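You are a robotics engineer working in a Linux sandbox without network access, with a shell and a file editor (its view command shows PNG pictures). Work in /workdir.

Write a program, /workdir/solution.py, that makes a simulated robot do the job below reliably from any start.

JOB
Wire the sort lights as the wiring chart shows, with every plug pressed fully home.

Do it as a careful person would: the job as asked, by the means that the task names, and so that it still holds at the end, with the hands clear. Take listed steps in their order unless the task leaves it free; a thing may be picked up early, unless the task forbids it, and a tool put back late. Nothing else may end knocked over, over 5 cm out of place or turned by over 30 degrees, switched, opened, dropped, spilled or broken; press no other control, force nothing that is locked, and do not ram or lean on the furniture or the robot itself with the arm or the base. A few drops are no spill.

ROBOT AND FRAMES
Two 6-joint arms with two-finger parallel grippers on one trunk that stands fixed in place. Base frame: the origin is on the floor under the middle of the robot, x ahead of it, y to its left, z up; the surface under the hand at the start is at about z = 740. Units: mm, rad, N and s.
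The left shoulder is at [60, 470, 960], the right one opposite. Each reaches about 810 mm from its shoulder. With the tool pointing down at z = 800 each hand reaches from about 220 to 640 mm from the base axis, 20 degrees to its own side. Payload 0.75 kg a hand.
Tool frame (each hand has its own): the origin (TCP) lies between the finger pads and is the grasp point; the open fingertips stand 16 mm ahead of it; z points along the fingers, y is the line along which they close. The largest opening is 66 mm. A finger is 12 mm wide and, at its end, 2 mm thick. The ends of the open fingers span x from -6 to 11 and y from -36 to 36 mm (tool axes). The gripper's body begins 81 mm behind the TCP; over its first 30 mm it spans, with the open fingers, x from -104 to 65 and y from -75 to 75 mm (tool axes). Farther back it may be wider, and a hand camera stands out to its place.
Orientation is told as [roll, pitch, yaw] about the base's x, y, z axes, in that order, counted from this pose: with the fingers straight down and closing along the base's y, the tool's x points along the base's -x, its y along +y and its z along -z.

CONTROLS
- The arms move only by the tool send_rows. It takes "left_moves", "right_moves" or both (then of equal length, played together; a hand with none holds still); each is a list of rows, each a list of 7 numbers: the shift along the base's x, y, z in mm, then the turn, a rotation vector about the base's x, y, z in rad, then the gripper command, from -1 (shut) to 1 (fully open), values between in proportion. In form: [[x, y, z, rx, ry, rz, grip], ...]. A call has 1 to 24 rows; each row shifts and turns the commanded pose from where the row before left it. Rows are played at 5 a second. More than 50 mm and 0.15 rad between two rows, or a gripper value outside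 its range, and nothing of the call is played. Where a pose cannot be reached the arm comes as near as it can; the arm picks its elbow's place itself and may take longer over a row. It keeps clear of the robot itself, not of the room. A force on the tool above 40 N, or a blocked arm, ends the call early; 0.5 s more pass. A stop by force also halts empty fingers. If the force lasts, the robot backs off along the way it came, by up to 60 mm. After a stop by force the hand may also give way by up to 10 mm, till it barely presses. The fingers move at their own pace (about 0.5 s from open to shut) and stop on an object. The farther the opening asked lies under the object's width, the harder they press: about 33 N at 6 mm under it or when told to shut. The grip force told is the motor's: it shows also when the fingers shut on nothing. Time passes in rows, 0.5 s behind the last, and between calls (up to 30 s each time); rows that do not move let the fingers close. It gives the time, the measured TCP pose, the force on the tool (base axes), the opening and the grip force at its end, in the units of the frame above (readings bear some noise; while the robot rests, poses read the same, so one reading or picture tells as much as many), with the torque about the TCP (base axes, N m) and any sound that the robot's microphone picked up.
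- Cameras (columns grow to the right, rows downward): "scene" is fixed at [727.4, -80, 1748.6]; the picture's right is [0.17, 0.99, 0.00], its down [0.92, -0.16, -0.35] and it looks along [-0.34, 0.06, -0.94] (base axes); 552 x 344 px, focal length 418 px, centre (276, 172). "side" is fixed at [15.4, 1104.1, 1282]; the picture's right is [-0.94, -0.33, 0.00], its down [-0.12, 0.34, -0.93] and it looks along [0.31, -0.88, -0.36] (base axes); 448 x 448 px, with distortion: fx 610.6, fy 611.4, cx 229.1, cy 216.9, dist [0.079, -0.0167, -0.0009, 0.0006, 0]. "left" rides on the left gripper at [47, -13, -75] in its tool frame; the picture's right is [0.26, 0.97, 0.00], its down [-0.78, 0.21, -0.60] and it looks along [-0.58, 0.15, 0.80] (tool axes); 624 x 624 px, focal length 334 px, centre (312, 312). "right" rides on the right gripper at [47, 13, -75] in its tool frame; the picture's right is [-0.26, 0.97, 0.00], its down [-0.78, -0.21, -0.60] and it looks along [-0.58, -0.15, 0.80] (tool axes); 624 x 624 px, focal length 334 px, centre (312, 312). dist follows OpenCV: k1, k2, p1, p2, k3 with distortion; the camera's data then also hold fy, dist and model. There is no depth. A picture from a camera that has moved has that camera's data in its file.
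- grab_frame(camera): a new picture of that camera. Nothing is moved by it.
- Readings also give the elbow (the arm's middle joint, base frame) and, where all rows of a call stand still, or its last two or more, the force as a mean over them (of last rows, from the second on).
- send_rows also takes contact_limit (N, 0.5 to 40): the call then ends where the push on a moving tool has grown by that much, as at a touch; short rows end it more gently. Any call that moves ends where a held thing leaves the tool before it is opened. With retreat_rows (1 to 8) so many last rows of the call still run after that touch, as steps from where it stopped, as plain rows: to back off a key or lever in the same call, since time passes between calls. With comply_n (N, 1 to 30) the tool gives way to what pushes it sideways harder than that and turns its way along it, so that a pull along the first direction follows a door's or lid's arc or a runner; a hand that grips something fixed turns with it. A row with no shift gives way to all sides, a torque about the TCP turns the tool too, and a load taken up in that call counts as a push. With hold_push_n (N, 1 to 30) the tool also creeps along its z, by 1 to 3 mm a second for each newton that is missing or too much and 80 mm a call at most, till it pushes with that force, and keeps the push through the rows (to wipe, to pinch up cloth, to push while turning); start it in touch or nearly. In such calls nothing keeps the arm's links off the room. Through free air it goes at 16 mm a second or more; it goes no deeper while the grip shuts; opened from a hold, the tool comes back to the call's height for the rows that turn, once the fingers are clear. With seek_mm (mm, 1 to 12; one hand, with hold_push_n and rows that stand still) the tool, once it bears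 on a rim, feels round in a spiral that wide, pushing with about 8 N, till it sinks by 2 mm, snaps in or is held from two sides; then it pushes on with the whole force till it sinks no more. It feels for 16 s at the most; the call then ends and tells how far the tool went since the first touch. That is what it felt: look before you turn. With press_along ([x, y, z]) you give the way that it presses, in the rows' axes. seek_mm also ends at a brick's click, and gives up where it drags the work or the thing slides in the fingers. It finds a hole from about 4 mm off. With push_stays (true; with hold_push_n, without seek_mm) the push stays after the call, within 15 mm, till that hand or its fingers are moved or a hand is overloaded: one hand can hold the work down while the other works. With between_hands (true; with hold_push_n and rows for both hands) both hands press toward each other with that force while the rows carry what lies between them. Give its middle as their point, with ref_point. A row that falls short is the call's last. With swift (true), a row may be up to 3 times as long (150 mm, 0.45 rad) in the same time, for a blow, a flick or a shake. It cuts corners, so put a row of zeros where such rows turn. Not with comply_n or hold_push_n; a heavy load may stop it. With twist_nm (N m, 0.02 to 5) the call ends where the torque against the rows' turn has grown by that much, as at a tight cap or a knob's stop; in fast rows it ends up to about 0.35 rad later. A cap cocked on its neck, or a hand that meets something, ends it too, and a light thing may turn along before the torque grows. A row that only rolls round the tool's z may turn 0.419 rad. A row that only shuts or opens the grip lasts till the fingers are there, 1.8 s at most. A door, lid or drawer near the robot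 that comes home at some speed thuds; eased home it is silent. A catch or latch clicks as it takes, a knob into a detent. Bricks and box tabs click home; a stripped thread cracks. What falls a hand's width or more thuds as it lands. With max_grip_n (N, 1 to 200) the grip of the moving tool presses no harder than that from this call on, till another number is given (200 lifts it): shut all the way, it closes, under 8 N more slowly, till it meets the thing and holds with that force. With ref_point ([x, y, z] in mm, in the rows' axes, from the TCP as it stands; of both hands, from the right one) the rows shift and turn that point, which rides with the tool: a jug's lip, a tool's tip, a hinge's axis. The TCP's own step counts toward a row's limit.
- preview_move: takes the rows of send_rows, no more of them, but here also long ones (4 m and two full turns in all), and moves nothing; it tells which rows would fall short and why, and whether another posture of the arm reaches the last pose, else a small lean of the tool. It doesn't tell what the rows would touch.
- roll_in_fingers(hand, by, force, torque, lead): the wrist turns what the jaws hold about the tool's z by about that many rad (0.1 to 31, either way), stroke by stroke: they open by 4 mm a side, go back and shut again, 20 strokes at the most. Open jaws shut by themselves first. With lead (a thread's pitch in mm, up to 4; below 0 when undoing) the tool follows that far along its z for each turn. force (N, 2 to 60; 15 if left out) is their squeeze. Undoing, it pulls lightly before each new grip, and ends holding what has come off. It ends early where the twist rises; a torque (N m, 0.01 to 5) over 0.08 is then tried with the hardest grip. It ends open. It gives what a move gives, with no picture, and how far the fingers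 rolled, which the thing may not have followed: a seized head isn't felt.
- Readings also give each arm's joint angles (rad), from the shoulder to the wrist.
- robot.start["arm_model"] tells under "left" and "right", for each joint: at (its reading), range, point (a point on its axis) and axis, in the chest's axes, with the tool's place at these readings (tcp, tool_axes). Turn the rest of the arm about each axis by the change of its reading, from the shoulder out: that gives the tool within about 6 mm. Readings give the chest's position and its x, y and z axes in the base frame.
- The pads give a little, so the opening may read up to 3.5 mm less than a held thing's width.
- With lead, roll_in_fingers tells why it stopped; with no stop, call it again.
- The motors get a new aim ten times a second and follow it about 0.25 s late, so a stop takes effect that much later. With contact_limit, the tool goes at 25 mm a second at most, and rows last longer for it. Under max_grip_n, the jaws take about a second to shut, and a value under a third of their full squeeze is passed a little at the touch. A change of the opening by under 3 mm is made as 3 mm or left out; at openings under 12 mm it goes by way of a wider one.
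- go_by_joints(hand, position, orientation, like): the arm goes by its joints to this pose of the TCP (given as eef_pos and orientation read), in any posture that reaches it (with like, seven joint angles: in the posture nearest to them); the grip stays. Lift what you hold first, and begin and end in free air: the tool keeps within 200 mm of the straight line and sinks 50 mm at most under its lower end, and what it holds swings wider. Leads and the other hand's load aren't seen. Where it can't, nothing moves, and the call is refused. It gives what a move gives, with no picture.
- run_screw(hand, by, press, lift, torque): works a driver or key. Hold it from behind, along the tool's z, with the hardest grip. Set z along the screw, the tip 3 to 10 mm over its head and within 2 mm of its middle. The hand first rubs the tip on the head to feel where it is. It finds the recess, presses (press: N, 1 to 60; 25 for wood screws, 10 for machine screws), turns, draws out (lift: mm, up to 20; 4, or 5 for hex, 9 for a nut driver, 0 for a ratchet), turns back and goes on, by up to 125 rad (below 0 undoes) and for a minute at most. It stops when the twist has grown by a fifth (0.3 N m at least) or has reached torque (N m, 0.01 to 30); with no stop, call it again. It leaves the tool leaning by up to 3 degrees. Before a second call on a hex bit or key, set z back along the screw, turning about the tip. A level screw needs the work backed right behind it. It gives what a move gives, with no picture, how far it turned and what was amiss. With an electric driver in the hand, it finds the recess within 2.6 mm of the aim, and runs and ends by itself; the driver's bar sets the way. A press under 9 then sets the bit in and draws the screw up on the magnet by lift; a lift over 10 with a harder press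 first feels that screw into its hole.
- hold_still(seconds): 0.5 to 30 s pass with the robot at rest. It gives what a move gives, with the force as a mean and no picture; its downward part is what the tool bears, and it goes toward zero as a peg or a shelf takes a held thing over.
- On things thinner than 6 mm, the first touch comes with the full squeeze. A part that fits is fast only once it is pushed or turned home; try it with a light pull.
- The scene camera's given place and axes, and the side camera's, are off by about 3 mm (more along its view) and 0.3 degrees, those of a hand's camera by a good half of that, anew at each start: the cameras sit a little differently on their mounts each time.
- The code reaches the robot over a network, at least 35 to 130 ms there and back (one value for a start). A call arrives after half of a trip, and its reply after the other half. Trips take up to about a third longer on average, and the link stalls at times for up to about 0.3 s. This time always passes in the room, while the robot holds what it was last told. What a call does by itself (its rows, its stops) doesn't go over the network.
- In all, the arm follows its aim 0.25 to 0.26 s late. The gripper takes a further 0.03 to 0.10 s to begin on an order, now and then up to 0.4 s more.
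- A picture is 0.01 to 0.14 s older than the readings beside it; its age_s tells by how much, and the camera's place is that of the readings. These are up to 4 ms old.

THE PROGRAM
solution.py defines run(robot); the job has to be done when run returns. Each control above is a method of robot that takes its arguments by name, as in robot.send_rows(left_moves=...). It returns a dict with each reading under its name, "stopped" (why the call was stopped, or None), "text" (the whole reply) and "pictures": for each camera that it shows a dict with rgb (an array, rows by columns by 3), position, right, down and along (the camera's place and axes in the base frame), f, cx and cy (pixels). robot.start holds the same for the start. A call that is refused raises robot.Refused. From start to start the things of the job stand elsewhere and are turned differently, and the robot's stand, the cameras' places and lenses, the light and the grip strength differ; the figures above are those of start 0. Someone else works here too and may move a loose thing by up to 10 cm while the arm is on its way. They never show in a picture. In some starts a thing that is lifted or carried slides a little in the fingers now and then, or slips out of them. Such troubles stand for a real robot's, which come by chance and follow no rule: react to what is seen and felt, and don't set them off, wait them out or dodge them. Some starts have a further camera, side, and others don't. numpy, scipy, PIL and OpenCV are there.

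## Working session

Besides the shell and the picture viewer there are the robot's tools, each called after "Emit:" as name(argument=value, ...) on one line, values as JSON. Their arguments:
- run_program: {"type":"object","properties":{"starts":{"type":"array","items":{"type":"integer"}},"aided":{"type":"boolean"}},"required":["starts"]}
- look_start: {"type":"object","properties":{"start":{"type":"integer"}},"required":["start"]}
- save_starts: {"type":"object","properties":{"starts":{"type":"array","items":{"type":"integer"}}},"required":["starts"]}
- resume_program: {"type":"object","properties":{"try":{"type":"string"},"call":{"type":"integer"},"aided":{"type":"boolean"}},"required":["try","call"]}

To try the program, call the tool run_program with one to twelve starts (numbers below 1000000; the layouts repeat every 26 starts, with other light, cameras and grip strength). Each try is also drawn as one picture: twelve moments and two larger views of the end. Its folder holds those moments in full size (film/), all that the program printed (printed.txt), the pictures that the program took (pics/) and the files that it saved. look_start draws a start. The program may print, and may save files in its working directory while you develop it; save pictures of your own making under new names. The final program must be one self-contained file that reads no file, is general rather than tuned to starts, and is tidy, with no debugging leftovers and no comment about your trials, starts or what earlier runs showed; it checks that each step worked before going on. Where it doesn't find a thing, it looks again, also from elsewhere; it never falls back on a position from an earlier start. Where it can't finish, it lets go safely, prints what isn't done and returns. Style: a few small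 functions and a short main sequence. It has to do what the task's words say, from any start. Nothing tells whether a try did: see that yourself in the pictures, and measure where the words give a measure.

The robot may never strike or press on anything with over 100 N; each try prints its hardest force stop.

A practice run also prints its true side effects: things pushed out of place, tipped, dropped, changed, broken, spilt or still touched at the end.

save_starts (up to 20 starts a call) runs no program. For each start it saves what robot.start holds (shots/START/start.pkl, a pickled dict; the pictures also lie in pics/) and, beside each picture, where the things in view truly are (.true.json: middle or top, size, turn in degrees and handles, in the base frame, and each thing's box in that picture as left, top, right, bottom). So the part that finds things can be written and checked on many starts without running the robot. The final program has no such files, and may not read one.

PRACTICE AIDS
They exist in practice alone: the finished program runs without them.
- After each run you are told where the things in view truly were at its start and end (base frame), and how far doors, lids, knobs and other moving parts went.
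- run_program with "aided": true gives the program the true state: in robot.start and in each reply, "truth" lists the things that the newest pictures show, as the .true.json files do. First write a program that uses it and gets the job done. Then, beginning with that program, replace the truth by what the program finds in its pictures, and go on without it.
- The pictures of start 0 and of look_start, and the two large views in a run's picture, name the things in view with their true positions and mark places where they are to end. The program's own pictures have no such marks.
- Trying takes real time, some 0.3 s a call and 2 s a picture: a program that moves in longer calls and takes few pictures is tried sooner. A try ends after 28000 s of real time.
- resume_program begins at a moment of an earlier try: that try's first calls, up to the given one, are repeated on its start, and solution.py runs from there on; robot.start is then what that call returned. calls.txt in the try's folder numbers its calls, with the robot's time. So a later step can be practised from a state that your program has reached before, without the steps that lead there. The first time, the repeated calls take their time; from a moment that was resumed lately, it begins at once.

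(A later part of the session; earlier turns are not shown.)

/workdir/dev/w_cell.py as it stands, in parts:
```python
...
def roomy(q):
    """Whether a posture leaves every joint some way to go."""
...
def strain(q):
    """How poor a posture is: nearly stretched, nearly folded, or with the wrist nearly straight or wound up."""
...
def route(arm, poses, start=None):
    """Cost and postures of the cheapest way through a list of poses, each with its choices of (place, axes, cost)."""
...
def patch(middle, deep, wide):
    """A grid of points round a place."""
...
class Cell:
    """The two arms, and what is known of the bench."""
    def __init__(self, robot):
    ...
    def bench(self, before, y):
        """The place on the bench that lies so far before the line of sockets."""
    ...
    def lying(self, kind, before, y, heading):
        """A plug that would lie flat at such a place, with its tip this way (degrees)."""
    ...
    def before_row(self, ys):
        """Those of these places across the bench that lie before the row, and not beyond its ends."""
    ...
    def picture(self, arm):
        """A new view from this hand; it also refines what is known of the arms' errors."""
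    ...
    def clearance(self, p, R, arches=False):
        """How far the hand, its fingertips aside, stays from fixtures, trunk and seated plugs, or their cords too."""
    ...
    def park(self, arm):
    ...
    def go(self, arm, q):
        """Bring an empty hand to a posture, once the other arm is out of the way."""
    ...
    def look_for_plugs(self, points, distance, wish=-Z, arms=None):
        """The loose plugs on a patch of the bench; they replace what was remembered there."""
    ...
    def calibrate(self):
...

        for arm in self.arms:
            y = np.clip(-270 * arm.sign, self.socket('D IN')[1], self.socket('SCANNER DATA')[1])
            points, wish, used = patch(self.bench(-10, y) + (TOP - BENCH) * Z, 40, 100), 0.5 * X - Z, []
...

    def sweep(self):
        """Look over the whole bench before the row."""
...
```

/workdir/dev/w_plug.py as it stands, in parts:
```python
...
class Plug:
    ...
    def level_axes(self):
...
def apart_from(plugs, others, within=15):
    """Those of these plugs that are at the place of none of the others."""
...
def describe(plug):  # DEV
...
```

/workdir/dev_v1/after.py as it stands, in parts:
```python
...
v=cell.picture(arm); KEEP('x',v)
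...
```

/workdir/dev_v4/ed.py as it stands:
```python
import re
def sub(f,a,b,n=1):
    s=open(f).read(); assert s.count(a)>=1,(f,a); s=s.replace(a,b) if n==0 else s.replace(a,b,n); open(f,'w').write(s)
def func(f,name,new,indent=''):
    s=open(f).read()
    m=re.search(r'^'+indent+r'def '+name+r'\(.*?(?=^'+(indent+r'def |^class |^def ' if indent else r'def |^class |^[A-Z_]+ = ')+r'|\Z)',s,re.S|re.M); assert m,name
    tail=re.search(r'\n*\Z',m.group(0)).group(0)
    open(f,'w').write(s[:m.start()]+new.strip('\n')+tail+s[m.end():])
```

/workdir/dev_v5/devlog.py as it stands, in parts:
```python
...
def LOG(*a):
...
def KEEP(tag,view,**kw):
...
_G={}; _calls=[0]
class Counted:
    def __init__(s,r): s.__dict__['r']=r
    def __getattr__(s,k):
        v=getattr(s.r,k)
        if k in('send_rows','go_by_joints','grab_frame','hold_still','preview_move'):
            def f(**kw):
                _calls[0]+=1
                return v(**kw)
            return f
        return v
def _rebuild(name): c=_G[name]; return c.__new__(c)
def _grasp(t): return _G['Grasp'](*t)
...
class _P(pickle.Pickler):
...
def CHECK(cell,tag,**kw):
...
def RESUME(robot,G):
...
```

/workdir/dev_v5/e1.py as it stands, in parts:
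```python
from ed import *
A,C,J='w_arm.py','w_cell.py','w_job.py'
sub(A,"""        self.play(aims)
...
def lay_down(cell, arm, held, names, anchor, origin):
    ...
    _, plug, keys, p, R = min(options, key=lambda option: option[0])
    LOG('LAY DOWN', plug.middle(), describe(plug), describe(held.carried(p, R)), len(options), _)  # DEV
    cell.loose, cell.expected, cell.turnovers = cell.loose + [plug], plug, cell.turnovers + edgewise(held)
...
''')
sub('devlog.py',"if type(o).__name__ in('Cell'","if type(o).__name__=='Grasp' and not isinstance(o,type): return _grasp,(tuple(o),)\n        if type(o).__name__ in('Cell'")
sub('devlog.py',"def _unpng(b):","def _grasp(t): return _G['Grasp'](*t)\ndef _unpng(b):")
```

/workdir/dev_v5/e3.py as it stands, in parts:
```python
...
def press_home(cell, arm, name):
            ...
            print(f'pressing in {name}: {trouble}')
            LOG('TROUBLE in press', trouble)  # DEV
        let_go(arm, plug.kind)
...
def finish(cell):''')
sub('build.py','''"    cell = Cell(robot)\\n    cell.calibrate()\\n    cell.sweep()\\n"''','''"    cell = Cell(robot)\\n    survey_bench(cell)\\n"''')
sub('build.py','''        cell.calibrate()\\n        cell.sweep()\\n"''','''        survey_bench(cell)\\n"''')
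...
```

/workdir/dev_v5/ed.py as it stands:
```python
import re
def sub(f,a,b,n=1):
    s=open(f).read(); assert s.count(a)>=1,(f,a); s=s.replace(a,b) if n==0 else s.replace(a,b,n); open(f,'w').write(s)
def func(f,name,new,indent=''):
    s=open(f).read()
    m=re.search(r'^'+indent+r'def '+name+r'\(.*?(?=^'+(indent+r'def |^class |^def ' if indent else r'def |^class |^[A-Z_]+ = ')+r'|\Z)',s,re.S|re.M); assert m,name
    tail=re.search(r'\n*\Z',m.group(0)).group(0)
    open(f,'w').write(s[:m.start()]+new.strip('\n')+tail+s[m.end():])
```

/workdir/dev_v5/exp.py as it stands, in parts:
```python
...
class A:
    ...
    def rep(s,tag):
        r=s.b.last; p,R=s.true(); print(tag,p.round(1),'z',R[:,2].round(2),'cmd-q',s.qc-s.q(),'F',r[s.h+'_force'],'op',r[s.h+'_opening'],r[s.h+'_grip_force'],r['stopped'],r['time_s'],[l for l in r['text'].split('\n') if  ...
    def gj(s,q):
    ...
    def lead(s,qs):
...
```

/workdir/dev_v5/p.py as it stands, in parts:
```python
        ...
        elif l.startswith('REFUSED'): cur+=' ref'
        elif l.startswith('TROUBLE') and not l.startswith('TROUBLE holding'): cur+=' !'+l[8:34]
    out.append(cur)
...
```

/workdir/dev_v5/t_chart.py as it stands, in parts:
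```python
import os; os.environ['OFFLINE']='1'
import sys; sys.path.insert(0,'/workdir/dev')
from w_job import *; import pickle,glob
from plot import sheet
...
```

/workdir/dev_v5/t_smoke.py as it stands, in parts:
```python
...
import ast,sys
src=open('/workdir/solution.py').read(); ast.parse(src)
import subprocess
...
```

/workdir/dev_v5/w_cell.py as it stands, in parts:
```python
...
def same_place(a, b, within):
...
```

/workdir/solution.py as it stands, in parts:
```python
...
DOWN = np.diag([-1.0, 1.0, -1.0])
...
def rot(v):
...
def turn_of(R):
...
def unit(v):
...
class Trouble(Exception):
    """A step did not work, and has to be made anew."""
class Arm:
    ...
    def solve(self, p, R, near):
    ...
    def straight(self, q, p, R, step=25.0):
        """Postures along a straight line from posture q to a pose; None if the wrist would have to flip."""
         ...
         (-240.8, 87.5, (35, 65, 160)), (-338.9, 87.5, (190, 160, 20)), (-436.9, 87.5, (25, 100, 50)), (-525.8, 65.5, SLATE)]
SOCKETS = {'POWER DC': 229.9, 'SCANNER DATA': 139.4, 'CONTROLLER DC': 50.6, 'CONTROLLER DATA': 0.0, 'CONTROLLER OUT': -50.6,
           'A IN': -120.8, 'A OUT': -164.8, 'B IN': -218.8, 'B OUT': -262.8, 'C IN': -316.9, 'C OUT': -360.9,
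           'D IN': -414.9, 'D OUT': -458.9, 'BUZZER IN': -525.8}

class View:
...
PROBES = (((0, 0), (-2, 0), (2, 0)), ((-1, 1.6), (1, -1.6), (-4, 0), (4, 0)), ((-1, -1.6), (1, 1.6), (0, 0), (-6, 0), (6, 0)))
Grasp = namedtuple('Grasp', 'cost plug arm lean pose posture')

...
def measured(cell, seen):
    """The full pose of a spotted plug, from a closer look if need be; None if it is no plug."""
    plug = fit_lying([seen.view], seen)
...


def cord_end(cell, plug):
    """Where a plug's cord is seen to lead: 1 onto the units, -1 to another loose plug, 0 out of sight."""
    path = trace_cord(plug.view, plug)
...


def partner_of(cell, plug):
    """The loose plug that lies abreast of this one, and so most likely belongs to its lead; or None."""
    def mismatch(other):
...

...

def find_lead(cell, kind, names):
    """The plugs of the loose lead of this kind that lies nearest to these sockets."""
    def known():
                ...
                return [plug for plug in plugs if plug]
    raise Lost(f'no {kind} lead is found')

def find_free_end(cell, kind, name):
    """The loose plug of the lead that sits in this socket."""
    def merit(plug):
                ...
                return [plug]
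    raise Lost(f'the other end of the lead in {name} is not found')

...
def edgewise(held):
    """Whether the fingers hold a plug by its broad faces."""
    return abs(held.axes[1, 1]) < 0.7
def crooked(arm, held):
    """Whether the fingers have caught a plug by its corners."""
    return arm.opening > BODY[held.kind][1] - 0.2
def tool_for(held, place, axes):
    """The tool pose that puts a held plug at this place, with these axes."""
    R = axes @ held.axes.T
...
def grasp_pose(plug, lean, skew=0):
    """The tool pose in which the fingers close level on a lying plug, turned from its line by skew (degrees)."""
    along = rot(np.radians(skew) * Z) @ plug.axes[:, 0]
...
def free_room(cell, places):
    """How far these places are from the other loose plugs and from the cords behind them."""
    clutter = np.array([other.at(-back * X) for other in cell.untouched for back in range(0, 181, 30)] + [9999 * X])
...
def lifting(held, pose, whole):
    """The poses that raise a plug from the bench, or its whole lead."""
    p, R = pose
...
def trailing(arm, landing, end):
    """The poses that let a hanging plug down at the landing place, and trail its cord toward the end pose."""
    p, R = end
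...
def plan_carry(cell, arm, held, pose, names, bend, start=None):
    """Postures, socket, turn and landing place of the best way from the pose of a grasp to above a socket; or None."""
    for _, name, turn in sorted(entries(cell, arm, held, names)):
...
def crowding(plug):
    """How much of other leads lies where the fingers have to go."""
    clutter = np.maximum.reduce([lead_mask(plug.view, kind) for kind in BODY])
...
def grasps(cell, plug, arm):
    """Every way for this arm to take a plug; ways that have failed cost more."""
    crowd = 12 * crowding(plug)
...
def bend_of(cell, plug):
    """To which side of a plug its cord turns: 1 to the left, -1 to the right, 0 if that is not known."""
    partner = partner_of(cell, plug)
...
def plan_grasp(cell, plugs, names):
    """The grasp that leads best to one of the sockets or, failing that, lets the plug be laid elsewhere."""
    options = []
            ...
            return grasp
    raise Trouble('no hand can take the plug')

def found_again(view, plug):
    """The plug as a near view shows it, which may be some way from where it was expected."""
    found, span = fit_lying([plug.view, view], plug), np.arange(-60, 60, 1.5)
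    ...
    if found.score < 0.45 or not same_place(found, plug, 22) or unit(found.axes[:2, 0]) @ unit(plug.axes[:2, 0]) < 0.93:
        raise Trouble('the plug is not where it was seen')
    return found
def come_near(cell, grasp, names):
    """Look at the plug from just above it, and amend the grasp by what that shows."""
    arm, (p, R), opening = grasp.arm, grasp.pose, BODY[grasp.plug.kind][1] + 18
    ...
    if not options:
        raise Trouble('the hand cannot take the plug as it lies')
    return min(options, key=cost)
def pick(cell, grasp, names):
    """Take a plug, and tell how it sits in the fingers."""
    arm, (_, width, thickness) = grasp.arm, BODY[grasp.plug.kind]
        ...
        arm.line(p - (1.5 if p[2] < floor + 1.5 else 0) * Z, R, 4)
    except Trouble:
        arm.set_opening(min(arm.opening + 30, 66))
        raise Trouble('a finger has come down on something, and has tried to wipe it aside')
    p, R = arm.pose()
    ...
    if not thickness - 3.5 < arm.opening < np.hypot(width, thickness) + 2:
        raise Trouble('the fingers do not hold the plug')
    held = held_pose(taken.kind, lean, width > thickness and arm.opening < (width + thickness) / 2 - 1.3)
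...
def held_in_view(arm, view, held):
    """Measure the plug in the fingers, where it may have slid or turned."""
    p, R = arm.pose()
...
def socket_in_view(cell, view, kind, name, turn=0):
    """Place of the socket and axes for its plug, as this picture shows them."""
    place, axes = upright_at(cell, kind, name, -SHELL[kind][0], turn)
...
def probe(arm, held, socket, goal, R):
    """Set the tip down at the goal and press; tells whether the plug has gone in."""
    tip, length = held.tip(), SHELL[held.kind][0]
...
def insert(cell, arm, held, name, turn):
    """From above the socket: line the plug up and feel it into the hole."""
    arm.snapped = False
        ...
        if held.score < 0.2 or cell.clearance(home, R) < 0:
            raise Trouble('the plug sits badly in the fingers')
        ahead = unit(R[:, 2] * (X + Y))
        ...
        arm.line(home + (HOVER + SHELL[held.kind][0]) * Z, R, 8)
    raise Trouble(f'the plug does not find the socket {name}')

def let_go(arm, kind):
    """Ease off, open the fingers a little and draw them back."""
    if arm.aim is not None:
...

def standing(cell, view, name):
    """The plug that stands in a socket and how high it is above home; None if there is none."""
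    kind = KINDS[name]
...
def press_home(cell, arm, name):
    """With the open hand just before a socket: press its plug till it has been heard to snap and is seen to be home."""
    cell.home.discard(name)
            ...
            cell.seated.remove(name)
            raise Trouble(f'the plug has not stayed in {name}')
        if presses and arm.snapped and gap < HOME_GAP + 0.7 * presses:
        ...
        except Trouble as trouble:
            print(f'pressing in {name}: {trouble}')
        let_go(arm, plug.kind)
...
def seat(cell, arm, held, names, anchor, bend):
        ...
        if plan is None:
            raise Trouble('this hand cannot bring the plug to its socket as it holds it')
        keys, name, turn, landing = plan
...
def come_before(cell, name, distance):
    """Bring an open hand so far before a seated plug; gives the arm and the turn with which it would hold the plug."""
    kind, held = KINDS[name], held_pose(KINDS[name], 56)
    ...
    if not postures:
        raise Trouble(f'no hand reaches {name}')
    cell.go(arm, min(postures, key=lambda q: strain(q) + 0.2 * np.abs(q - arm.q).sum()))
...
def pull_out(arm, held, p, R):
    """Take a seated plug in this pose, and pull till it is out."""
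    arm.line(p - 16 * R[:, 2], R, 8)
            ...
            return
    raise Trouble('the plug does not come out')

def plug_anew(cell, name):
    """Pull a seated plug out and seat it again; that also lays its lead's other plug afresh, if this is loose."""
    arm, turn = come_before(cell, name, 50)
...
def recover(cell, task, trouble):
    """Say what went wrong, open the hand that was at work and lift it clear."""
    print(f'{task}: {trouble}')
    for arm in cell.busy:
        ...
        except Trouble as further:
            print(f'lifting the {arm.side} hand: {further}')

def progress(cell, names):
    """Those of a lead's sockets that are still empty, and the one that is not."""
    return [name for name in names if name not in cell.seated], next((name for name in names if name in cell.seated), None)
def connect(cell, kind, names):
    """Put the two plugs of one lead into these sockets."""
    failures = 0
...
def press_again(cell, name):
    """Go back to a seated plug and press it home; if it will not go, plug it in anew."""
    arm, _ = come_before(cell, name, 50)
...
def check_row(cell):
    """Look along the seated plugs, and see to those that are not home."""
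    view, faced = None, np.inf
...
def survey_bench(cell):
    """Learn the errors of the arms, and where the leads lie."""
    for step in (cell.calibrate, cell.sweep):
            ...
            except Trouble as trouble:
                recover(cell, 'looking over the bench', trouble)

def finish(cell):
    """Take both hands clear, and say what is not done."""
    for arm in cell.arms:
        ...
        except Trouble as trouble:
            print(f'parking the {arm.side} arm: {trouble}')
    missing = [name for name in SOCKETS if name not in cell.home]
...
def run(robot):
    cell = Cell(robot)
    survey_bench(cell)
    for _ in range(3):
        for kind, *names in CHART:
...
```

```bash
cd /workdir/dev; cat > w_job.py <<'E'
from w_cell import *

# ---------------------------------------------------------------------------------------------------------------------
# Finding the plug that is to be seated next

# Where a lead's loose plug is looked for: distance before the row, aside from the seated one, and least merit.
SEARCH = ((100, 0, 1.5), (110, 120, 1.5), (110, -120, 1.5), (210, 0, 0.5), (70, 50, 0.5), (70, -50, 0.5),
          (130, 190, 0), (130, -190, 0))


def measured(cell, seen):
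    """The full pose of a spotted plug, from a closer look if need be; None if it is no plug."""
    plug = fit_lying([seen.view], seen)
    if plug.score < 0.6 or np.linalg.norm(plug.middle() - plug.view.place) > 330:
        again = [each for each in cell.look_for_plugs(patch(seen.middle(), 40, 40), 210)
                 if each.kind == seen.kind and same_place(each, seen, 20)]
        plug = max((fit_lying([each.view], each) for each in again), key=SCORE, default=None)
    if plug is None or plug.score < 0.45:
        cell.loose = apart_from(cell.loose, [seen], 8)
        return None
    return plug


def fellows(cell, plug):
    """The other loose plugs of the same kind."""
    return [other for other in apart_from(cell.loose, [plug]) if other.kind == plug.kind]


def cord_end(cell, plug):
    """Where a plug's cord is seen to lead: 1 onto the units, -1 to another loose plug, 0 out of sight."""
    path = trace_cord(plug.view, plug)
    for other in fellows(cell, plug):
        near = np.linalg.norm(plug.view.on_plane(path, BENCH + 7) - other.middle(), axis=1) < 8
        if near.argmax() > max(25, len(path) - 9):
            return -1
    return int(plug.view.on_plane(path, TOP)[:, 0].max() > cell.survey.state[0] + FRONT + 4)


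def partner_of(cell, plug):
    """The loose plug that lies abreast of this one, and so most likely belongs to its lead; or None."""
    def mismatch(other):
        along, aside, _ = (other.middle() - plug.middle()) @ plug.level_axes()
        return abs(along) + 0.2 * abs(aside) + 100 * np.linalg.norm(other.axes[:2, 0] - plug.axes[:2, 0])

    return min((other for other in fellows(cell, plug) if mismatch(other) < 70), key=mismatch, default=None)


def bend_of(cell, plug):
    """To which side of a plug its cord turns: 1 to the left, -1 to the right, 0 if that is not known."""
    partner = partner_of(cell, plug)
    return np.sign(np.cross(plug.axes[:, 0], partner.middle() - plug.middle())[2]) if partner else 0


def find_lead(cell, kind, names):
    """The plugs of the loose lead of this kind that lies nearest to these sockets."""
    def known():
        return sorted((plug for plug in cell.loose if plug.kind == kind), key=lambda plug: abs(plug.middle()[1] - y))

    y = np.mean([cell.socket(name)[1] for name in names])
    half_done = sum(KINDS[name] == kind for name in cell.seated) % 2
    for attempt in range(7):
        if not known() or attempt == 3:
            cell.sweep()
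            continue
        nearest = known()[0]
        middle = (nearest.middle() + (partner_of(cell, nearest) or nearest).middle()) / 2
        found = cell.look_for_plugs(patch(middle - 30 * X, 70, 70), 230)
        cell.loose = [plug for plug in cell.loose if not (half_done and plug in found and cord_end(cell, plug) > 0)]
        if known() and known()[0] in found:
            plugs = [measured(cell, plug) for plug in known() if plug in found and same_place(plug, known()[0], 75)]
            if any(plugs):
                return [plug for plug in plugs if plug]
    raise Lost(f'no {kind} lead is found')


def find_free_end(cell, kind, name):
    """The loose plug of the lead that sits in this socket."""
    def merit(plug):
        if kind != 'link':
            return 2 + plug.score
        expected = same_place(plug, cell.expected, 30) and plug.axes[:, 0] @ cell.expected.axes[:, 0] > 0.7
        unmoved, paired = any(same_place(plug, old, 8) for old in cell.untouched), partner_of(cell, plug) is not None
        return 2 * cord_end(cell, plug) - plug.axes[0, 0] + expected - 1.5 * unmoved - paired

    likely, y = cell.expected.middle() + 15 * X, cell.socket(name)[1]
    elsewhere = [(cell.bench(before, y + aside), least) for before, aside, least in SEARCH]
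    for middle, least in ((likely, 1.5), *elsewhere, (likely, -0.9)):
        found = [plug for plug in cell.look_for_plugs(patch(middle, 90, 100), 270, 0.2 * X - Z)
                 if plug.kind == kind and np.linalg.norm(plug.middle() - cell.socket(name)) < 340]
        LOG('  merits', *[(round(merit(plug), 1), cord_end(cell, plug)) for plug in found])  # DEV
        for seen in sorted((plug for plug in found if merit(plug) > least), key=merit, reverse=True):
            plug = measured(cell, seen)
            if plug:
                cell.expected = plug
                return [plug]
    raise Lost(f'the other end of the lead in {name} is not found')


# ---------------------------------------------------------------------------------------------------------------------
# Planning a grasp, and the way from it to a socket

GRIP_BACK, GRIP_AHEAD = 20.0, 8.5  # the grip lies so far behind the body's front face, and so far ahead of the TCP
HOVER = 24.0  # height of the tip over a socket while the plug is measured
UPRIGHT = np.c_[-Z, -Y, -X]  # the axes of a seated plug
TURNS = {'link': (0, 180), 'scanner': (0, 180), 'power': (0, -30, 30, -60, 60)}  # degrees at which a plug goes in
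Grasp = namedtuple('Grasp', 'cost plug arm lean pose posture')


def held_pose(kind, lean, by_faces=False):
    """A plug in the fingers, leaning from their line toward the camera (degrees), held by its sides or its faces."""
    along = rot(np.radians(lean) * Y) @ Z
    wide = np.cross(along, -Y) if by_faces else -Y
    return Plug(kind, GRIP_AHEAD * Z + GRIP_BACK * along, np.c_[along, wide, np.cross(along, wide)])


def edgewise(held):
    """Whether the fingers hold a plug by its broad faces."""
    return abs(held.axes[1, 1]) < 0.7


def crooked(arm, held):
    """Whether the fingers have caught a plug by its corners."""
    return arm.opening > BODY[held.kind][1] - 0.2


def tool_for(held, place, axes):
    """The tool pose that puts a held plug at this place, with these axes."""
    R = axes @ held.axes.T
    return place - R @ held.place, R


def drawn_back(pose, back, up=0):
    """A tool pose moved back along the fingers, and up."""
    p, R = pose
    return p - back * R[:, 2] + up * Z, R


def grasp_pose(plug, lean, skew):
    """The tool pose in which the fingers close level on a lying plug, turned from its line by skew (degrees)."""
    along = rot(np.radians(skew) * Z) @ plug.axes[:, 0]
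    level, place = unit(np.cross(Z, along)), plug.at(-GRIP_BACK * X) + GRIP_BACK * along
    return tool_for(held_pose(plug.kind, lean), place, np.c_[along, level, np.cross(along, level)])


def seated_pose(cell, name, turn):
    """Place and axes of a plug that is home in this socket, turned by so many degrees."""
    return cell.socket(name), rot((cell.survey.state[3] + np.radians(turn)) * Z) @ UPRIGHT


def free_room(cell, places):
    """How far these places are from the other loose plugs and from the cords behind them."""
    clutter = np.array([other.at(-back * X) for other in cell.untouched for back in range(0, 181, 30)] + [9999 * X])
    return min(np.linalg.norm((clutter - place)[:, :2], axis=1).min() for place in places)


def landing_place(cell, first, second, bend):
    """A free place for the lead's other plug to come down, best on the side away from the cord's bend."""
    def merit(y):
        room = free_room(cell, [cell.bench(before, y) for before in (200, 160, 120)])
        astray, inward = abs(y - a - np.clip(b - a, -100, 100) / 2), max(0, 110 - y * np.sign(b))
        return min(room, 75) - 0.25 * astray - 0.5 * inward + 0.4 * np.clip(bend * (a - y), -30, 50)

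    a, b = cell.socket(first)[1], cell.socket(second)[1]
    return cell.bench(215, max(cell.before_row(a + np.arange(-110, 111, 10)), key=merit))


def lifting(held, pose, whole):
    """The poses that raise a plug from the bench, or its whole lead."""
    p, R = pose
    poses = [[(p + 60 * Z - 10 * R[:, 2] * (X + Y), rot(yaw * Z) @ R, 4 * abs(yaw)) for yaw in (0, -0.3, 0.3)]]
    if whole:
        poses.append([(np.r_[(p - back * R @ held.axes[:, 0])[:2], 1000], rot(angle * R[:, 1]) @ R,
                       abs(back - 40) / 40 + abs(angle - 0.25)) for back in (0, 40, 90) for angle in (-0.3, 0.25, 0.6)])
    return poses


def trailing(arm, landing, end):
    """The poses that let a hanging plug down at the landing place, and trail its cord toward the end pose."""
    p, R = end
    stages = (landing + 290 * Z - 20 * X, 1), (landing + 240 * Z - 20 * X, 1), ((landing + p) / 2 * (X + Y) + 940 * Z, 2)
    return [[(place - 50 * pitch * X, rot(yaw * Z) @ rot(pitch * Y) @ R, weight * (pitch + abs(yaw)))
             for pitch in (0, 0.35, 0.7) for yaw in (0, 0.5 * arm.sign)] for place, weight in stages]


def entries(cell, arm, held, names):
    """Cost, socket and turn of the ways in which this hand can push its plug home."""
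    for name, turn in itertools.product(names, TURNS[held.kind]):
        home = tool_for(held, *seated_pose(cell, name, turn))
        strains = [strain(q) for q in arm.postures(*home) if roomy(q)]
        if strains and cell.clearance(*home) > (3.5 if edgewise(held) else 2):
            outer = abs(cell.socket(name)[1]) > min(abs(cell.socket(other)[1]) for other in names)
            yield 1.5 * min(strains) + 2 * (1 - unit(home[1][:2, 2])[0]) + 1.5 * outer, name, turn


def plan_carry(cell, arm, held, pose, names, bend, start=None):
    """Postures, socket, turn and landing place of the best way from the pose of a grasp to above a socket; or None."""
    whole = len(names) == 2
    for _, name, turn in sorted(entries(cell, arm, held, names)):
        hover = drawn_back(tool_for(held, *seated_pose(cell, name, turn)), 0, HOVER + SHELL[held.kind][0])
        landing = landing_place(cell, name, *set(names) - {name}, bend) if whole else None
        poses = lifting(held, pose, whole) + (trailing(arm, landing, hover) if whole else []) + [[(*hover, 0)]]
        _, keys = route(arm, [[(*pose, 0)]] + poses) if start is None else route(arm, poses, start)
        if keys:
            return keys, name, turn, landing
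    return None


def crowding(plug):
    """How much of other leads lies where the fingers have to go."""
    clutter = np.maximum.reduce([lead_mask(plug.view, kind) for kind in BODY])
    beside = [(a - GRIP_BACK, k * (BODY[plug.kind][1] / 2 + b), -4)
              for a in range(-9, 10, 3) for b in (6, 8, 10, 12) for k in (1, -1)]
    return float(sample(clutter, plug.view.project(plug.at(np.array(beside)))).mean())


def grasps(cell, plug, arm):
    """Every way for this arm to take a plug; ways that have failed cost more."""
    crowd, earlier = 12 * crowding(plug), [old for old in cell.tried if same_place(old.plug, plug, 12)]
    for lean, skew in itertools.product(range(44, 125, 4), (0, -12, 12)):
        pose = grasp_pose(plug, lean, skew)
        near = drawn_back(pose, 32, 6)
        room = min(cell.clearance(*pose), cell.clearance(*near))
        failed = sum(2 + 2 * (old.arm is arm and abs(lean - old.lean) < 7) for old in earlier)
        cost = crowd + failed + abs(skew) / 3 + ((lean - 56) / 10) ** 2 + 3 * ramp(room, 15, 3)
        for q in arm.postures(*pose) if room > 3 else []:
            if roomy(q) and arm.straight(q, *near):
                yield Grasp(cost + strain(q), plug, arm, lean, pose, q)


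def plan_grasp(cell, plugs, names):
    """The grasp that leads best to one of the sockets or, failing that, lets the plug be laid elsewhere."""
    options = []
    for plug, arm in itertools.product(plugs, cell.arms):
        bend = bend_of(cell, plug) if len(names) == 2 else 0
        for grasp in grasps(cell, plug, arm):
            options.append((grasp.cost + 12, grasp, None))
            for cost, name, _ in sorted(entries(cell, arm, held_pose(plug.kind, grasp.lean), names))[:1]:
                onward = np.sign(sum(SOCKETS[other] - SOCKETS[name] for other in names))
                options.append((grasp.cost + cost + 0.8 * bend * onward, grasp, bend))
    for _, grasp, bend in sorted(options, key=COST):
        if bend is None or plan_carry(cell, grasp.arm, held_pose(grasp.plug.kind, grasp.lean), grasp.pose, names, bend):
            return grasp
    raise Trouble('no hand can take the plug')


# ---------------------------------------------------------------------------------------------------------------------
# Taking a plug up, and laying it down

def found_again(view, plug):
    """The plug as a near view shows it, which may be some way from where it was expected."""
    found, span = fit_lying([plug.view, view], plug), np.arange(-60, 60, 1.5)
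    if found.score < 0.62:
        spotted = spot_plugs(view, plug.kind, plug.middle()[0] + span, plug.middle()[1] + span)
        found = max([found] + [fit_lying([view], seen) for seen in spotted if same_place(seen, plug, 22)], key=SCORE)
    KEEP('near', view, plug=found, before=plug)  # DEV
    LOG('near', found.score, found.middle(), describe(found), 'was', plug.middle(), describe(plug))  # DEV
    if found.score < 0.45 or not same_place(found, plug, 22) or unit(found.axes[:2, 0]) @ unit(plug.axes[:2, 0]) < 0.93:
        raise Trouble('the plug is not where it was seen')
    return found


def come_near(cell, grasp, names):
    """Look at the plug from just above it, and amend the grasp by what that shows."""
    def cost(other):
        on_side = plug.kind != 'power' and abs(plug.axes[2, 1]) > 0.75
        useless = not any(entries(cell, arm, held_pose(plug.kind, other.lean, on_side), names))
        return other.cost + abs(other.lean - grasp.lean) / 5 + 5 * useless

    arm, opening = grasp.arm, BODY[grasp.plug.kind][1] + 18
    near = arm.solve(*drawn_back(grasp.pose, 32, 6), grasp.posture)
    high = arm.solve(*drawn_back(grasp.pose, 50, 45), grasp.posture)
    cell.go(arm, near if high is None or np.abs(high - near).max() > 1 else high)
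    arm.grip = opening / 33 - 1
    arm.travel(arm.swing(arm.q, near))
    if abs(arm.opening - opening) > 4:
        arm.set_opening(opening)
    plug = found_again(cell.picture(arm), grasp.plug)
    options = [other for other in grasps(cell, plug, arm) if arm.straight(arm.q, *drawn_back(other.pose, 22))]
    if not options:
        raise Trouble('the hand cannot take the plug as it lies')
    return min(options, key=cost)


def descend(arm, p, R):
    """Bring the open fingers down round a lying plug; one that lands on something else is spread to wipe it aside."""
    floor = BENCH - 16 * R[2, 2] + 6 * abs(R[2, 0])
    p = np.r_[p[:2], max(p[2], floor)]
    arm.line(p - 22 * R[:, 2], R, 8)
    arm.line(p - 12 * R[:, 2], R, 6)
    arm.settle(0 * Z, p - 9 * R[:, 2], R, 1.3, 3)
    try:
        arm.line(p - (1.5 if p[2] < floor + 1.5 else 0) * Z, R, 4)
    except Trouble as trouble:
        arm.set_opening(min(arm.opening + 30, 66))
        LOG('SPREAD', arm.opening, arm.pose()[0] - p, arm.reply[arm.side + '_force'])  # DEV
        raise Trouble('the fingers do not come down beside the plug') from trouble


def pick(cell, grasp, names):
    """Take a plug, and tell how it sits in the fingers."""
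    arm, (_, width, thickness) = grasp.arm, BODY[grasp.plug.kind]
    try:
        grasp = come_near(cell, grasp, names)
    finally:
        cell.tried.append(grasp)
    descend(arm, *grasp.pose)
    p, R = arm.pose()
    arm.set_opening(0)
    taken = grasp.plug.carried(-R.T @ p, R.T)
    lean = np.degrees(np.arctan2(taken.axes[0, 0], taken.axes[2, 0]))
    LOG('picked', arm.opening, arm.reply[arm.side + '_grip_force'], taken.place, grasp.lean, np.degrees(np.arcsin(taken.axes[1, 0])), lean)  # DEV
    if not thickness - 3.5 < arm.opening < np.hypot(width, thickness) + 2:
        raise Trouble('the fingers do not hold the plug')
    held = held_pose(taken.kind, lean, width > thickness and arm.opening < (width + thickness) / 2 - 1.3)
    held.place = taken.place * [1, 0, 1]
    return held


def resting_places(cell, kind, names, anchor, y, far):
    """Cost and pose of the places near y where a plug could lie flat for a hand that reaches one of the sockets."""
    def takes(arm, pose):
        return any(roomy(q) and strain(q) < 2.5 for q in arm.postures(*pose)) and cell.clearance(*pose) > 8

    grips = [(arm, lean) for arm in cell.arms for lean in (48, 56, 64, 72)
             if any(entries(cell, arm, held_pose(kind, lean), names))]
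    if anchor:
        spots = itertools.product((205, 175, 145), cell.before_row(y + np.arange(-180, 181, 30)), (180, 145, 215))
    else:
        spots = itertools.product((150, 120, 90), cell.before_row(y + np.arange(-480, 481, 20)), (0, -25, 25))
    for before, across, heading in spots:
        plug = cell.lying(kind, before, across, heading)
        if not anchor or np.linalg.norm(plug.place - cell.socket(anchor)) < 250:
            doubt = np.mean([not any(takes(arm, grasp_pose(plug, lean, skew)) for arm, lean in grips)
                             for skew in (-18, 0, 18)])
            crowd = ramp(free_room(cell, [plug.place, plug.at(-40 * X)]), 55, 15)
            astray = abs(across - y) / 70 + abs(before - (205 if far else 145)) / 30 + 2 * abs(plug.axes[1, 0])
            yield 12 * doubt + 5 * crowd + astray + np.random.rand(), plug


def resting_poses(cell, held, plug):
    """Tool poses that set a held plug down there, and their costs; one held edgewise is tipped either way by turns."""
    slants = [(35, 25), (35, 155), (25, 33), (25, 147)] if edgewise(held) else [(0, 0), (15, 0), (30, 0)]
    for pitch, roll in slants:
        tipped = Plug(held.kind, plug.place, plug.axes @ rot(np.radians(pitch) * Y) @ rot(np.radians(roll) * X))
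        p, R = tool_for(held, plug.place + (BENCH + 4 - tipped.lowest()) * Z, tipped.axes)
        if cell.clearance(p, R) > 2:
            yield p, R, 5 * ((roll > 90) == cell.turnovers % 2) if edgewise(held) else pitch / 20


def stretching(cell, anchor, plug, p, R):
    """The poses that draw a seated lead nearly straight before its plug is laid, so that the cord's bend lies flat."""
    out = (plug.place - cell.socket(anchor)) * (X + Y)
    reaches = 295, 270, 245, np.linalg.norm(out)
    return [[(p + 50 * Z + unit(out) * reach - out, R, (295 - reach) / 20) for reach in reaches]]


def plan_rest(cell, arm, held, names, anchor, origin):
    """Pose of the plug, postures and last tool pose of the best way to lay it down; else of the way back to origin."""
    awry = anchor and (edgewise(held) or crooked(arm, held))
    y = np.mean([cell.socket(name)[1] for name in (*names, anchor)]) if anchor else origin[0][1]
    options = []
    for cost, plug in sorted(resting_places(cell, held.kind, names, anchor, y, awry), key=COST):
        if options and cost > min(map(COST, options)):
            break
        for p, R, more in resting_poses(cell, held, plug):
            poses = lifting(held, arm.pose(), False) + (stretching(cell, anchor, plug, p, R) if awry else [])
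            way, keys = route(arm, poses + [[(p + 45 * Z, R, 0)], [(p, R, 0)]], arm.q)
            if keys:
                options.append((cost + more + 0.5 * way, plug, keys[1:-1], (p, R)))
    if options:
        return min(options, key=COST)[1:]
    _, keys = route(arm, [[(*drawn_back(origin, 0, 30), 0)]], arm.q)
    return held.carried(*origin), keys[1:], drawn_back(origin, 0, 3)


def lay_down(cell, arm, held, names, anchor, origin):
    """Put the plug flat on the bench, where a hand can take it and bring it to its socket."""
    plug, keys, pose = plan_rest(cell, arm, held, names, anchor, origin)
    LOG('LAY DOWN', plug.middle(), describe(plug), describe(held.carried(*pose)))  # DEV
    cell.loose, cell.expected, cell.turnovers = cell.loose + [plug], plug, cell.turnovers + edgewise(held)
    for q in keys:
        arm.travel(cell.way(arm, q, 15))
    arm.line(*pose, 10)
    arm.set_opening(BODY[held.kind][1] + 14)
    arm.back_off(40, 30)


# ---------------------------------------------------------------------------------------------------------------------
# Seating a plug

FINGER_CORNER = np.array([10.0, 0.0, 16.0])  # in tool axes; it presses on a plug's back
HOME_GAP = 0.45  # the most that may be seen between a plug's body and its unit
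PROBES = (  # where the tip is set down, ahead of and aside from the socket as seen, after each new picture
    ((0, 0), (-2, 0), (2, 0)), ((-1, 1.6), (1, -1.6), (-4, 0), (4, 0)), ((-1, -1.6), (1, 1.6), (0, 0), (-6, 0), (6, 0)))


def held_in_view(arm, view, held):
    """Measure the plug in the fingers, where it may have slid or turned."""
    def fit(spread, aheads, pitches):
        starts = [np.array([ahead, 0, 0, 0, pitch, 0])[order] for ahead in aheads for pitch in pitches]
        return fit_near(view, held.carried(p, R), np.array(spread)[order], starts)

    (p, R), order = arm.pose(), [0, 2, 1, 3, 5, 4] if edgewise(held) else [0, 1, 2, 3, 4, 5]
    found = fit([3, 1.5, 3, 0.02, 0.08, 0.02], [0], [-0.08, 0, 0.08])
    if found.score < 0.38:
        slid = fit([8, 1.5, 5, 0.03, 0.4, 0.03], [-7, 0, 7], [-0.35, 0, 0.35])
        found = slid if slid.score > found.score + 0.09 else found
    expected = held.carried(p, R)  # DEV
    KEEP('held', view, plug=found, before=expected)  # DEV
    LOG('held', found.score, (found.place - expected.place) @ expected.axes, np.degrees(turn_of(expected.axes.T @ found.axes)))  # DEV
    return found.carried(-R.T @ p, R.T)


def socket_in_view(cell, view, name, turn=0):
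    """Place of the socket and axes for its plug, as this picture shows them."""
    place, axes = seated_pose(cell, name, turn)
    if view.change is None:
        return place, axes
    seen_from, back = view.place + view.change[:3], rot(-view.change[3:])
    LOG('socket', name, view.place + back @ (place - seen_from) - place, np.degrees(view.change[3:]))  # DEV
    return view.place + back @ (place - seen_from), back @ axes


def probe(arm, held, socket, goal, R):
    """Set the tip down at the goal and press; tells whether the plug has gone in."""
    tip, length = held.tip(), SHELL[held.kind][0]
    arm.line(goal + 10 * Z - R @ tip, R, 6)
    arm.line(goal + 4 * Z - R @ tip, R, 3)
    arm.settle(tip, goal + 2 * Z, R, 0.7)
    arm.nudge(tip, goal - 2 * Z, R)
    for force, least in ((6, -3), (11, 0.14 * length), (14, 0.25 * length), (17, 0.36 * length), (19, 0.4 * length)):
        arm.push(tip, force)
        p, A = arm.pose()
        depth = socket[2] - (p + A @ tip)[2]
        LOG('  probe', goal - socket, force, p + A @ tip - socket, np.degrees(turn_of(A @ R.T)), arm.reply[arm.side + '_force'], arm.snapped)  # DEV
        if arm.snapped or depth > 0.7 * length:
            break
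        if depth < least:
            arm.push(tip, 0)
            return False
    return True


def insert(cell, arm, held, name, turn):
    """From above the socket: line the plug up and feel it into the hole."""
    CHECK(cell, 'hover', arm=arm, held=held, name=name, turn=turn)  # DEV
    arm.snapped = False
    for offsets in PROBES:
        view = cell.picture(arm)
        held = held_in_view(arm, view, held)
        socket, axes = socket_in_view(cell, view, name, turn)
        home, R = tool_for(held, socket, axes)
        if held.score < 0.2 or cell.clearance(home, R) < 0:
            raise Trouble('the plug sits badly in the fingers')
        ahead = unit(R[:, 2] * (X + Y))
        for forth, aside in offsets:
            if probe(arm, held, socket, socket + forth * ahead + aside * np.cross(Z, ahead), R):
                return
        arm.line(home + (HOVER + SHELL[held.kind][0]) * Z, R, 8)
    raise Trouble(f'the plug does not find the socket {name}')


def let_go(arm, kind):
    """Ease off, open the fingers a little and draw them back."""
    if arm.aim is not None:
        arm.push(0 * Z, 0)
    arm.set_opening(BODY[kind][1] + 13)
    arm.back_off(50, 14)


def standing(cell, view, name):
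    """The plug that stands in a socket and how high it is above home; None if there is none."""
    kind, (socket, axes) = KINDS[name], socket_in_view(cell, view, name)
    plug = fit_near(view, Plug(kind, socket + 2 * Z, axes), np.array([6, 0.8, 0.6, 0.05, 0.05, 0.03]),
                    [(sink, 0, 0, 0, 0, 0) for sink in (2, -2, -6)])
    filled = sample(lead_mask(view, kind), view.project(plug.middle() + CORNERS * [4, 3, 9])).mean()
    KEEP('stand', view, plug=plug)  # DEV
    LOG('standing', name, plug.score, filled, plug.place - socket, np.degrees(turn_of(axes.T @ plug.axes)))  # DEV
    plug.place[2] = max(plug.place[2], socket[2])
    return (plug, plug.place[2] - socket[2]) if filled > 0.5 else (None, np.inf)


def press_back(arm, plug):
    """Push on a standing plug's back with a fingertip on either side of its cord, and rock it till it snaps."""
    back, R = plug.at(-BODY[plug.kind][0] * X), arm.pose()[1]
    arm.line(back + 7 * Z - R @ (FINGER_CORNER + 25 * Z), R, 12)
    arm.line(back + 7 * Z - R @ FINGER_CORNER, R, 8)
    arm.settle(FINGER_CORNER, back + 3 * Z, R, 0.9)
    arm.set_opening(8)
    arm.nudge(FINGER_CORNER, back - Z, R)
    for force in (7, 13, 18, 22, 24, 26, 28, 30, 31):
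        height = arm.pose()[0][2]
        arm.push(FINGER_CORNER, force)
        LOG('  back', force, arm.pose()[0] + arm.pose()[1] @ FINGER_CORNER - back, arm.reply[arm.side + '_force'], arm.opening, arm.snapped)  # DEV
        if (arm.snapped and force > 22 or arm.force > 32) and height - arm.pose()[0][2] < 0.4:
            break
    for size, way in itertools.product((6, 10), (Y, -Y, X, -X)):
        snapped = arm.snapped
        arm.push(FINGER_CORNER, force - 2 * (arm.force > 32), size * way * (not snapped))
        LOG('  rock', size * way, arm.pose()[0] + arm.pose()[1] @ FINGER_CORNER - back, arm.reply[arm.side + '_force'], arm.opening, arm.snapped)  # DEV
        if snapped:
            return


def still_standing(cell, view, name):
    """The plug in a socket and its gap; a socket that turns out empty is noted as such."""
    cell.home.discard(name)
    plug, gap = standing(cell, view, name)
    if plug is None:
        cell.seated.remove(name)
        raise Trouble(f'the plug has not stayed in {name}')
    return plug, gap


def press_home(cell, arm, name):
    """With the open hand just before a socket: press its plug till it has been heard to snap and is seen to be home."""
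    plug, _ = still_standing(cell, cell.picture(arm), name)
    for presses in range(1, 5):
        CHECK(cell, 'back', arm=arm, plug=plug, name=name)  # DEV
        try:
            press_back(arm, plug)
        except Trouble as trouble:
            print(f'pressing in {name}: {trouble}')
            LOG('TROUBLE in press', trouble)  # DEV
        let_go(arm, plug.kind)
        plug, gap = still_standing(cell, cell.picture(arm), name)
        if arm.snapped and gap < HOME_GAP + 0.7 * presses:
            cell.home.add(name)
            return


def seat(cell, arm, held, names, anchor, bend):
    """Bring the held plug to one of these sockets and press it home, or at least lay it where that can be done.

    anchor is the socket in which the lead's other plug sits, if any.
    """
    origin = arm.pose()
    try:
        plan = None if crooked(arm, held) else plan_carry(cell, arm, held, origin, names, bend, arm.q)
        if plan is None:
            raise Trouble('this hand cannot bring the plug to its socket as it holds it')
        keys, name, turn, landing = plan
        LOG('CARRY', name, turn, landing, bend, 'Q' if edgewise(held) else '')  # DEV
        if not anchor:
            cell.expected = cell.lying(held.kind, 140, landing[1], 180)
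        for q in keys[1:]:
            arm.travel(cell.way(arm, q, 15, 30 if anchor and q is keys[-1] else 0))
        insert(cell, arm, held, name, turn)
    except Trouble as trouble:  # DEV
        LOG('TROUBLE holding', trouble, arm.opening)  # DEV
    except Trouble:  # FINAL
        if arm.opening > 9:
            lay_down(cell, arm, held, names, anchor, origin)
        elif not anchor:
            cell.loose = [plug for plug in cell.loose if plug.kind != held.kind]
        raise
    cell.seated.append(name)
    let_go(arm, held.kind)
    press_home(cell, arm, name)
    LOG('SEATED', name, arm.reply['time_s'], *['PROUD'] * (name not in cell.home))  # DEV


def come_before(cell, name, distance):
    """Bring an open hand so far before a seated plug; gives the arm and the turn with which it would hold the plug."""
    held, opening = held_pose(KINDS[name], 56), BODY[KINDS[name]][1] + 13
    options = [(cost, turn, arm) for arm in cell.arms for cost, _, turn in entries(cell, arm, held, [name])]
    _, turn, arm = min(options, key=COST, default=(0, 0, cell.arms[int(cell.socket(name)[1] < 0)]))
    postures = arm.postures(*drawn_back(tool_for(held, *seated_pose(cell, name, turn)), distance, 14))
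    if not postures:
        raise Trouble(f'no hand reaches {name}')
    cell.go(arm, min(postures, key=lambda q: strain(q) + 0.2 * np.abs(q - arm.q).sum()))
    if abs(arm.opening - opening) > 5:
        arm.set_opening(opening)
    return arm, turn


def pull_out(arm, held, p, R):
    """Take a seated plug in this pose, and pull till it is out."""
    arm.line(p - 16 * R[:, 2], R, 8)
    arm.settle(0 * Z, p - 12 * R[:, 2], R, 1.0, 4)
    arm.line(p, R, 4)
    arm.set_opening(0)
    for force, way in zip(range(6, 47, 2), itertools.cycle((Y, X, -Y, -X))):
        arm.push(held.tip(), -force, 3 * way * (force > 20))
        LOG('  pull', force, arm.pose()[0] - p, arm.reply[arm.side + '_force'], arm.opening)  # DEV
        if arm.pose()[0][2] > p[2] + SHELL[held.kind][0]:
            return
    raise Trouble('the plug does not come out')


# ---------------------------------------------------------------------------------------------------------------------
# The job

CHART = [  # the wiring chart: the kind of each lead, and its two sockets
    ('link', 'B OUT', 'C IN'), ('link', 'C OUT', 'D IN'), ('link', 'D OUT', 'BUZZER IN'), ('link', 'A OUT', 'B IN'),
    ('link', 'CONTROLLER OUT', 'A IN'), ('scanner', 'SCANNER DATA', 'CONTROLLER DATA'),
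    ('power', 'POWER DC', 'CONTROLLER DC')]
KINDS = {name: kind for kind, *names in CHART for name in names}


def progress(cell, names):
    """Those of a lead's sockets that are still empty, and the one that is not."""
    waiting = [name for name in names if name not in cell.seated]
    return waiting, next((name for name in names if name in cell.seated), None)


def plug_in(cell, kind, names, anchor):
    """Find a plug for one of these sockets, take it and seat it."""
    grasp = plan_grasp(cell, find_free_end(cell, kind, anchor) if anchor else find_lead(cell, kind, names), names)
    plug, bend = grasp.plug, bend_of(cell, grasp.plug)
    LOG('PLAN', names, grasp.arm.side, grasp.lean, plug.middle(), describe(plug), plug.score, crowding(plug), grasp.posture, grasp.cost)  # DEV
    cell.untouched = apart_from(cell.loose, [plug] if anchor else [plug, partner_of(cell, plug) or plug])
    held = pick(cell, grasp, names)
    cell.loose = list(cell.untouched)
    seat(cell, grasp.arm, held, names, anchor, bend)


def plug_anew(cell, name):
    """Pull a seated plug out and seat it again; that also lays its lead's other plug afresh, if this is loose."""
    LOG('ANEW', name)  # DEV
    arm, turn = come_before(cell, name, 50)
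    view, held = cell.picture(arm), held_pose(KINDS[name], 56)
    still_standing(cell, view, name)
    pull_out(arm, held, *tool_for(held, *socket_in_view(cell, view, name, turn)))
    cell.seated.remove(name)
    seat(cell, arm, held, *progress(cell, next(names for _, *names in CHART if name in names)), 0)


def press_again(cell, name):
    """Go back to a seated plug and press it home; if it will not go, plug it in anew."""
    LOG('AGAIN', name)  # DEV
    arm, _ = come_before(cell, name, 50)
    arm.snapped = name in cell.home and standing(cell, cell.picture(arm), name)[1] < 2.5
    press_home(cell, arm, name)
    if name not in cell.home:
        plug_anew(cell, name)


def recover(cell, task, trouble):
    """Say what went wrong, open the hand that was at work and lift it clear."""
    print(f'{task}: {trouble}')
    LOG('TROUBLE', trouble)  # DEV
    for arm in cell.busy:
        try:
            arm.set_opening(max(arm.opening, 32))
            if arm.pose()[0][2] < 900:
                arm.back_off(35, 40)
        except Trouble as further:
            print(f'lifting the {arm.side} hand: {further}')


def survey_bench(cell):
    """Learn the errors of the arms, and where the leads lie."""
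    for step in (cell.calibrate, cell.sweep):
        for _ in range(3):
            try:
                step()
                break
            except Trouble as trouble:
                recover(cell, 'looking over the bench', trouble)


def connect(cell, kind, names):
    """Put the two plugs of one lead into these sockets."""
    failures = 0
    for _ in range(24):
        waiting, anchor = progress(cell, names)
        if not waiting:
            return
        CHECK(cell, 'step')  # DEV
        try:
            if anchor and failures >= 7:
                failures = 0
                plug_anew(cell, anchor)
            else:
                plug_in(cell, kind, waiting, anchor)
            failures = 0
        except Trouble as trouble:
            failures += 7 if isinstance(trouble, Lost) else 1
            recover(cell, ' - '.join(names), trouble)
            if isinstance(trouble, Lost) and not anchor:
                return


def check_row(cell):
    """Look along the seated plugs, and see to those that are not home."""
    view, faced = None, np.inf
    for name in sorted(cell.seated, key=SOCKETS.get):
        box = cell.socket(name) + 15 * Z + CORNERS * [7, 9, 15]
        try:
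            if abs(SOCKETS[name] - faced) > 60 or sample(view.free, view.project(box)).min() < 1:
                view, faced = cell.picture(come_before(cell, name, 100)[0]), SOCKETS[name]
            if standing(cell, view, name)[1] > HOME_GAP or name not in cell.home:
                press_again(cell, name)
        except Trouble as trouble:
            recover(cell, name, trouble)


def finish(cell):
    """Take both hands clear, and say what is not done."""
    for arm in cell.arms:
        try:
            cell.park(arm)
        except Trouble as trouble:
            print(f'parking the {arm.side} arm: {trouble}')
    missing = ', '.join(name for name in SOCKETS if name not in cell.home)
    print(f'Not done: no plug is home in {missing}.' if missing else 'All leads are wired and their plugs are home.')


def run(robot):
    cell = Cell(robot)
    survey_bench(cell)
    for _ in range(3):
        for kind, *names in CHART:
            connect(cell, kind, names)
        CHECK(cell, 'final')  # DEV
        check_row(cell)
        if len(cell.home) == len(SOCKETS):
            break
    finish(cell)
E
cat > build.py <<'E'
import sys,re
dev='final' not in sys.argv
out=[]
for f in ('w_arm','w_eye','w_plug','w_cell','w_job'):
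    for l in open(f'/workdir/dev/{f}.py').read().split('\n'):
        if l.startswith('from w_'): continue
        if l.endswith('# DEV') and not dev: continue
        if l.endswith('# FINAL'):
            if dev: continue
            l=l[:-9]
        out.append(l)
s='\n'.join(out)
if dev: s=s.replace("    cell = Cell(robot)\n    survey_bench(cell)\n","    robot = Counted(robot)\n    cell = RESUME(robot, globals())\n    if cell is None:\n        cell = Cell(robot)\n        survey_bench(cell)\n")
if dev: s="import sys; sys.path.insert(0,'/workdir/dev')\n"+s
s=re.sub(r'\n{4,}','\n\n\n',s).rstrip()+'\n'
open('/workdir/solution.py','w').write(s); print(len(s.split('\n')),'lines')
E
python3 - <<'E'
from ed import *
sub('w_job.py',"""    except Trouble as trouble:  # DEV
        LOG('TROUBLE holding', trouble, arm.opening)  # DEV
    except Trouble:  # FINAL
""","""    except Trouble:
        LOG('TROUBLE holding', __import__('sys').exc_info()[1], arm.opening)  # DEV
""")
s=open('build.py').read(); a=s.index("        if l.endswith('# FINAL')"); b=s.index("        out.append(l)"); open('build.py','w').write(s[:a]+s[b:])
# recorder
sub('devlog.py',"""                _calls[0]+=1
                return v(**kw)""","""                _calls[0]+=1
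                if not os.path.exists('/workdir/dev/record'): return v(**kw)
                try: r=v(**kw)
                except s.r.Refused as e: _rec(k,kw,str(e)); raise
                _rec(k,kw,{a:b for a,b in r.items() if a!='pictures' or k=='grab_frame'}); return r""")
sub('devlog.py',"""    def __init__(s,r): s.__dict__['r']=r
""","""    def __init__(s,r):
        s.__dict__['r']=r; np.random.seed(1)
        if os.path.exists('/workdir/dev/record'): _rec('start',None,dict(r.start))
""")
sub('devlog.py',"class Counted:","""def _rec(*a):
    with open('record.pkl','ab') as f: pickle.dump(a,f)
class Counted:""")
E
cd ..; python3 dev/build.py final; cp solution.py /tmp/tidy.py; grep -n '.\{121,\}' solution.py; python3 -c "import solution"; grep -n "LOG\|KEEP\|CHECK\|describe\|DEV" solution.py
```

```text
1636 lines
1123:    stages = (landing + 290 * Z - 20 * X, 1), (landing + 240 * Z - 20 * X, 1), ((landing + p) / 2 * (X + Y) + 940 * Z, 2)
```

```bash
cd /workdir/dev; python3 - <<'E'
from ed import *
sub('w_job.py',"""    p, R = end
    stages = (landing + 290 * Z - 20 * X, 1), (landing + 240 * Z - 20 * X, 1), ((landing + p) / 2 * (X + Y) + 940 * Z, 2)
""","""    p, R = end
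    midway = (landing + p) / 2 * (X + Y) + 940 * Z
    stages = (landing + 290 * Z - 20 * X, 1), (landing + 240 * Z - 20 * X, 1), (midway, 2)
""")
sub('devlog.py',"pickle.dump(a,f)","_P(f).dump(a)")
E
cat > replay.py <<'E'
import sys,pickle,importlib.util,numpy as np,glob,time
sys.path.insert(0,'/workdir/dev'); import devlog
def load(p):
    f=open(p,'rb')
    while True:
        try: yield pickle.load(f)
        except EOFError: return
class R:
    class Refused(Exception): pass
    def __init__(s,p): s.it=load(p); s.start=next(s.it)[2]; s.n=0; s.worst=0
    def __getattr__(s,k):
        def f(**kw):
            name,old,r=next(s.it); s.n+=1
            assert name==k and set(old)==set(kw),(s.n,name,k)
            for a in kw:
                if isinstance(kw[a],str): assert kw[a]==old[a],(s.n,kw,old)
                else:
                    assert np.shape(kw[a])==np.shape(old[a]),(s.n,kw,old)
                    d=np.abs(np.array(kw[a])-old[a]).max(); s.worst=max(s.worst,d); assert d<0.3,(s.n,d,kw,old)
            if isinstance(r,str): raise s.Refused(r)
            return r
        return f
spec=importlib.util.spec_from_file_location('m',sys.argv[1]); m=importlib.util.module_from_spec(spec); spec.loader.exec_module(m)
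r=R(glob.glob(f'/workdir/runs/{sys.argv[2]}*/record.pkl')[0]); np.random.seed(1); t=time.time()
try: m.run(r)
finally: print('calls',r.n,'worst',r.worst,'left',len(list(r.it)),'cpu',time.time()-t)
E
touch record; cd ..; python3 dev/build.py final; cp solution.py /tmp/tidy.py; python3 dev/build.py
```

```text
1637 lines
1683 lines
```

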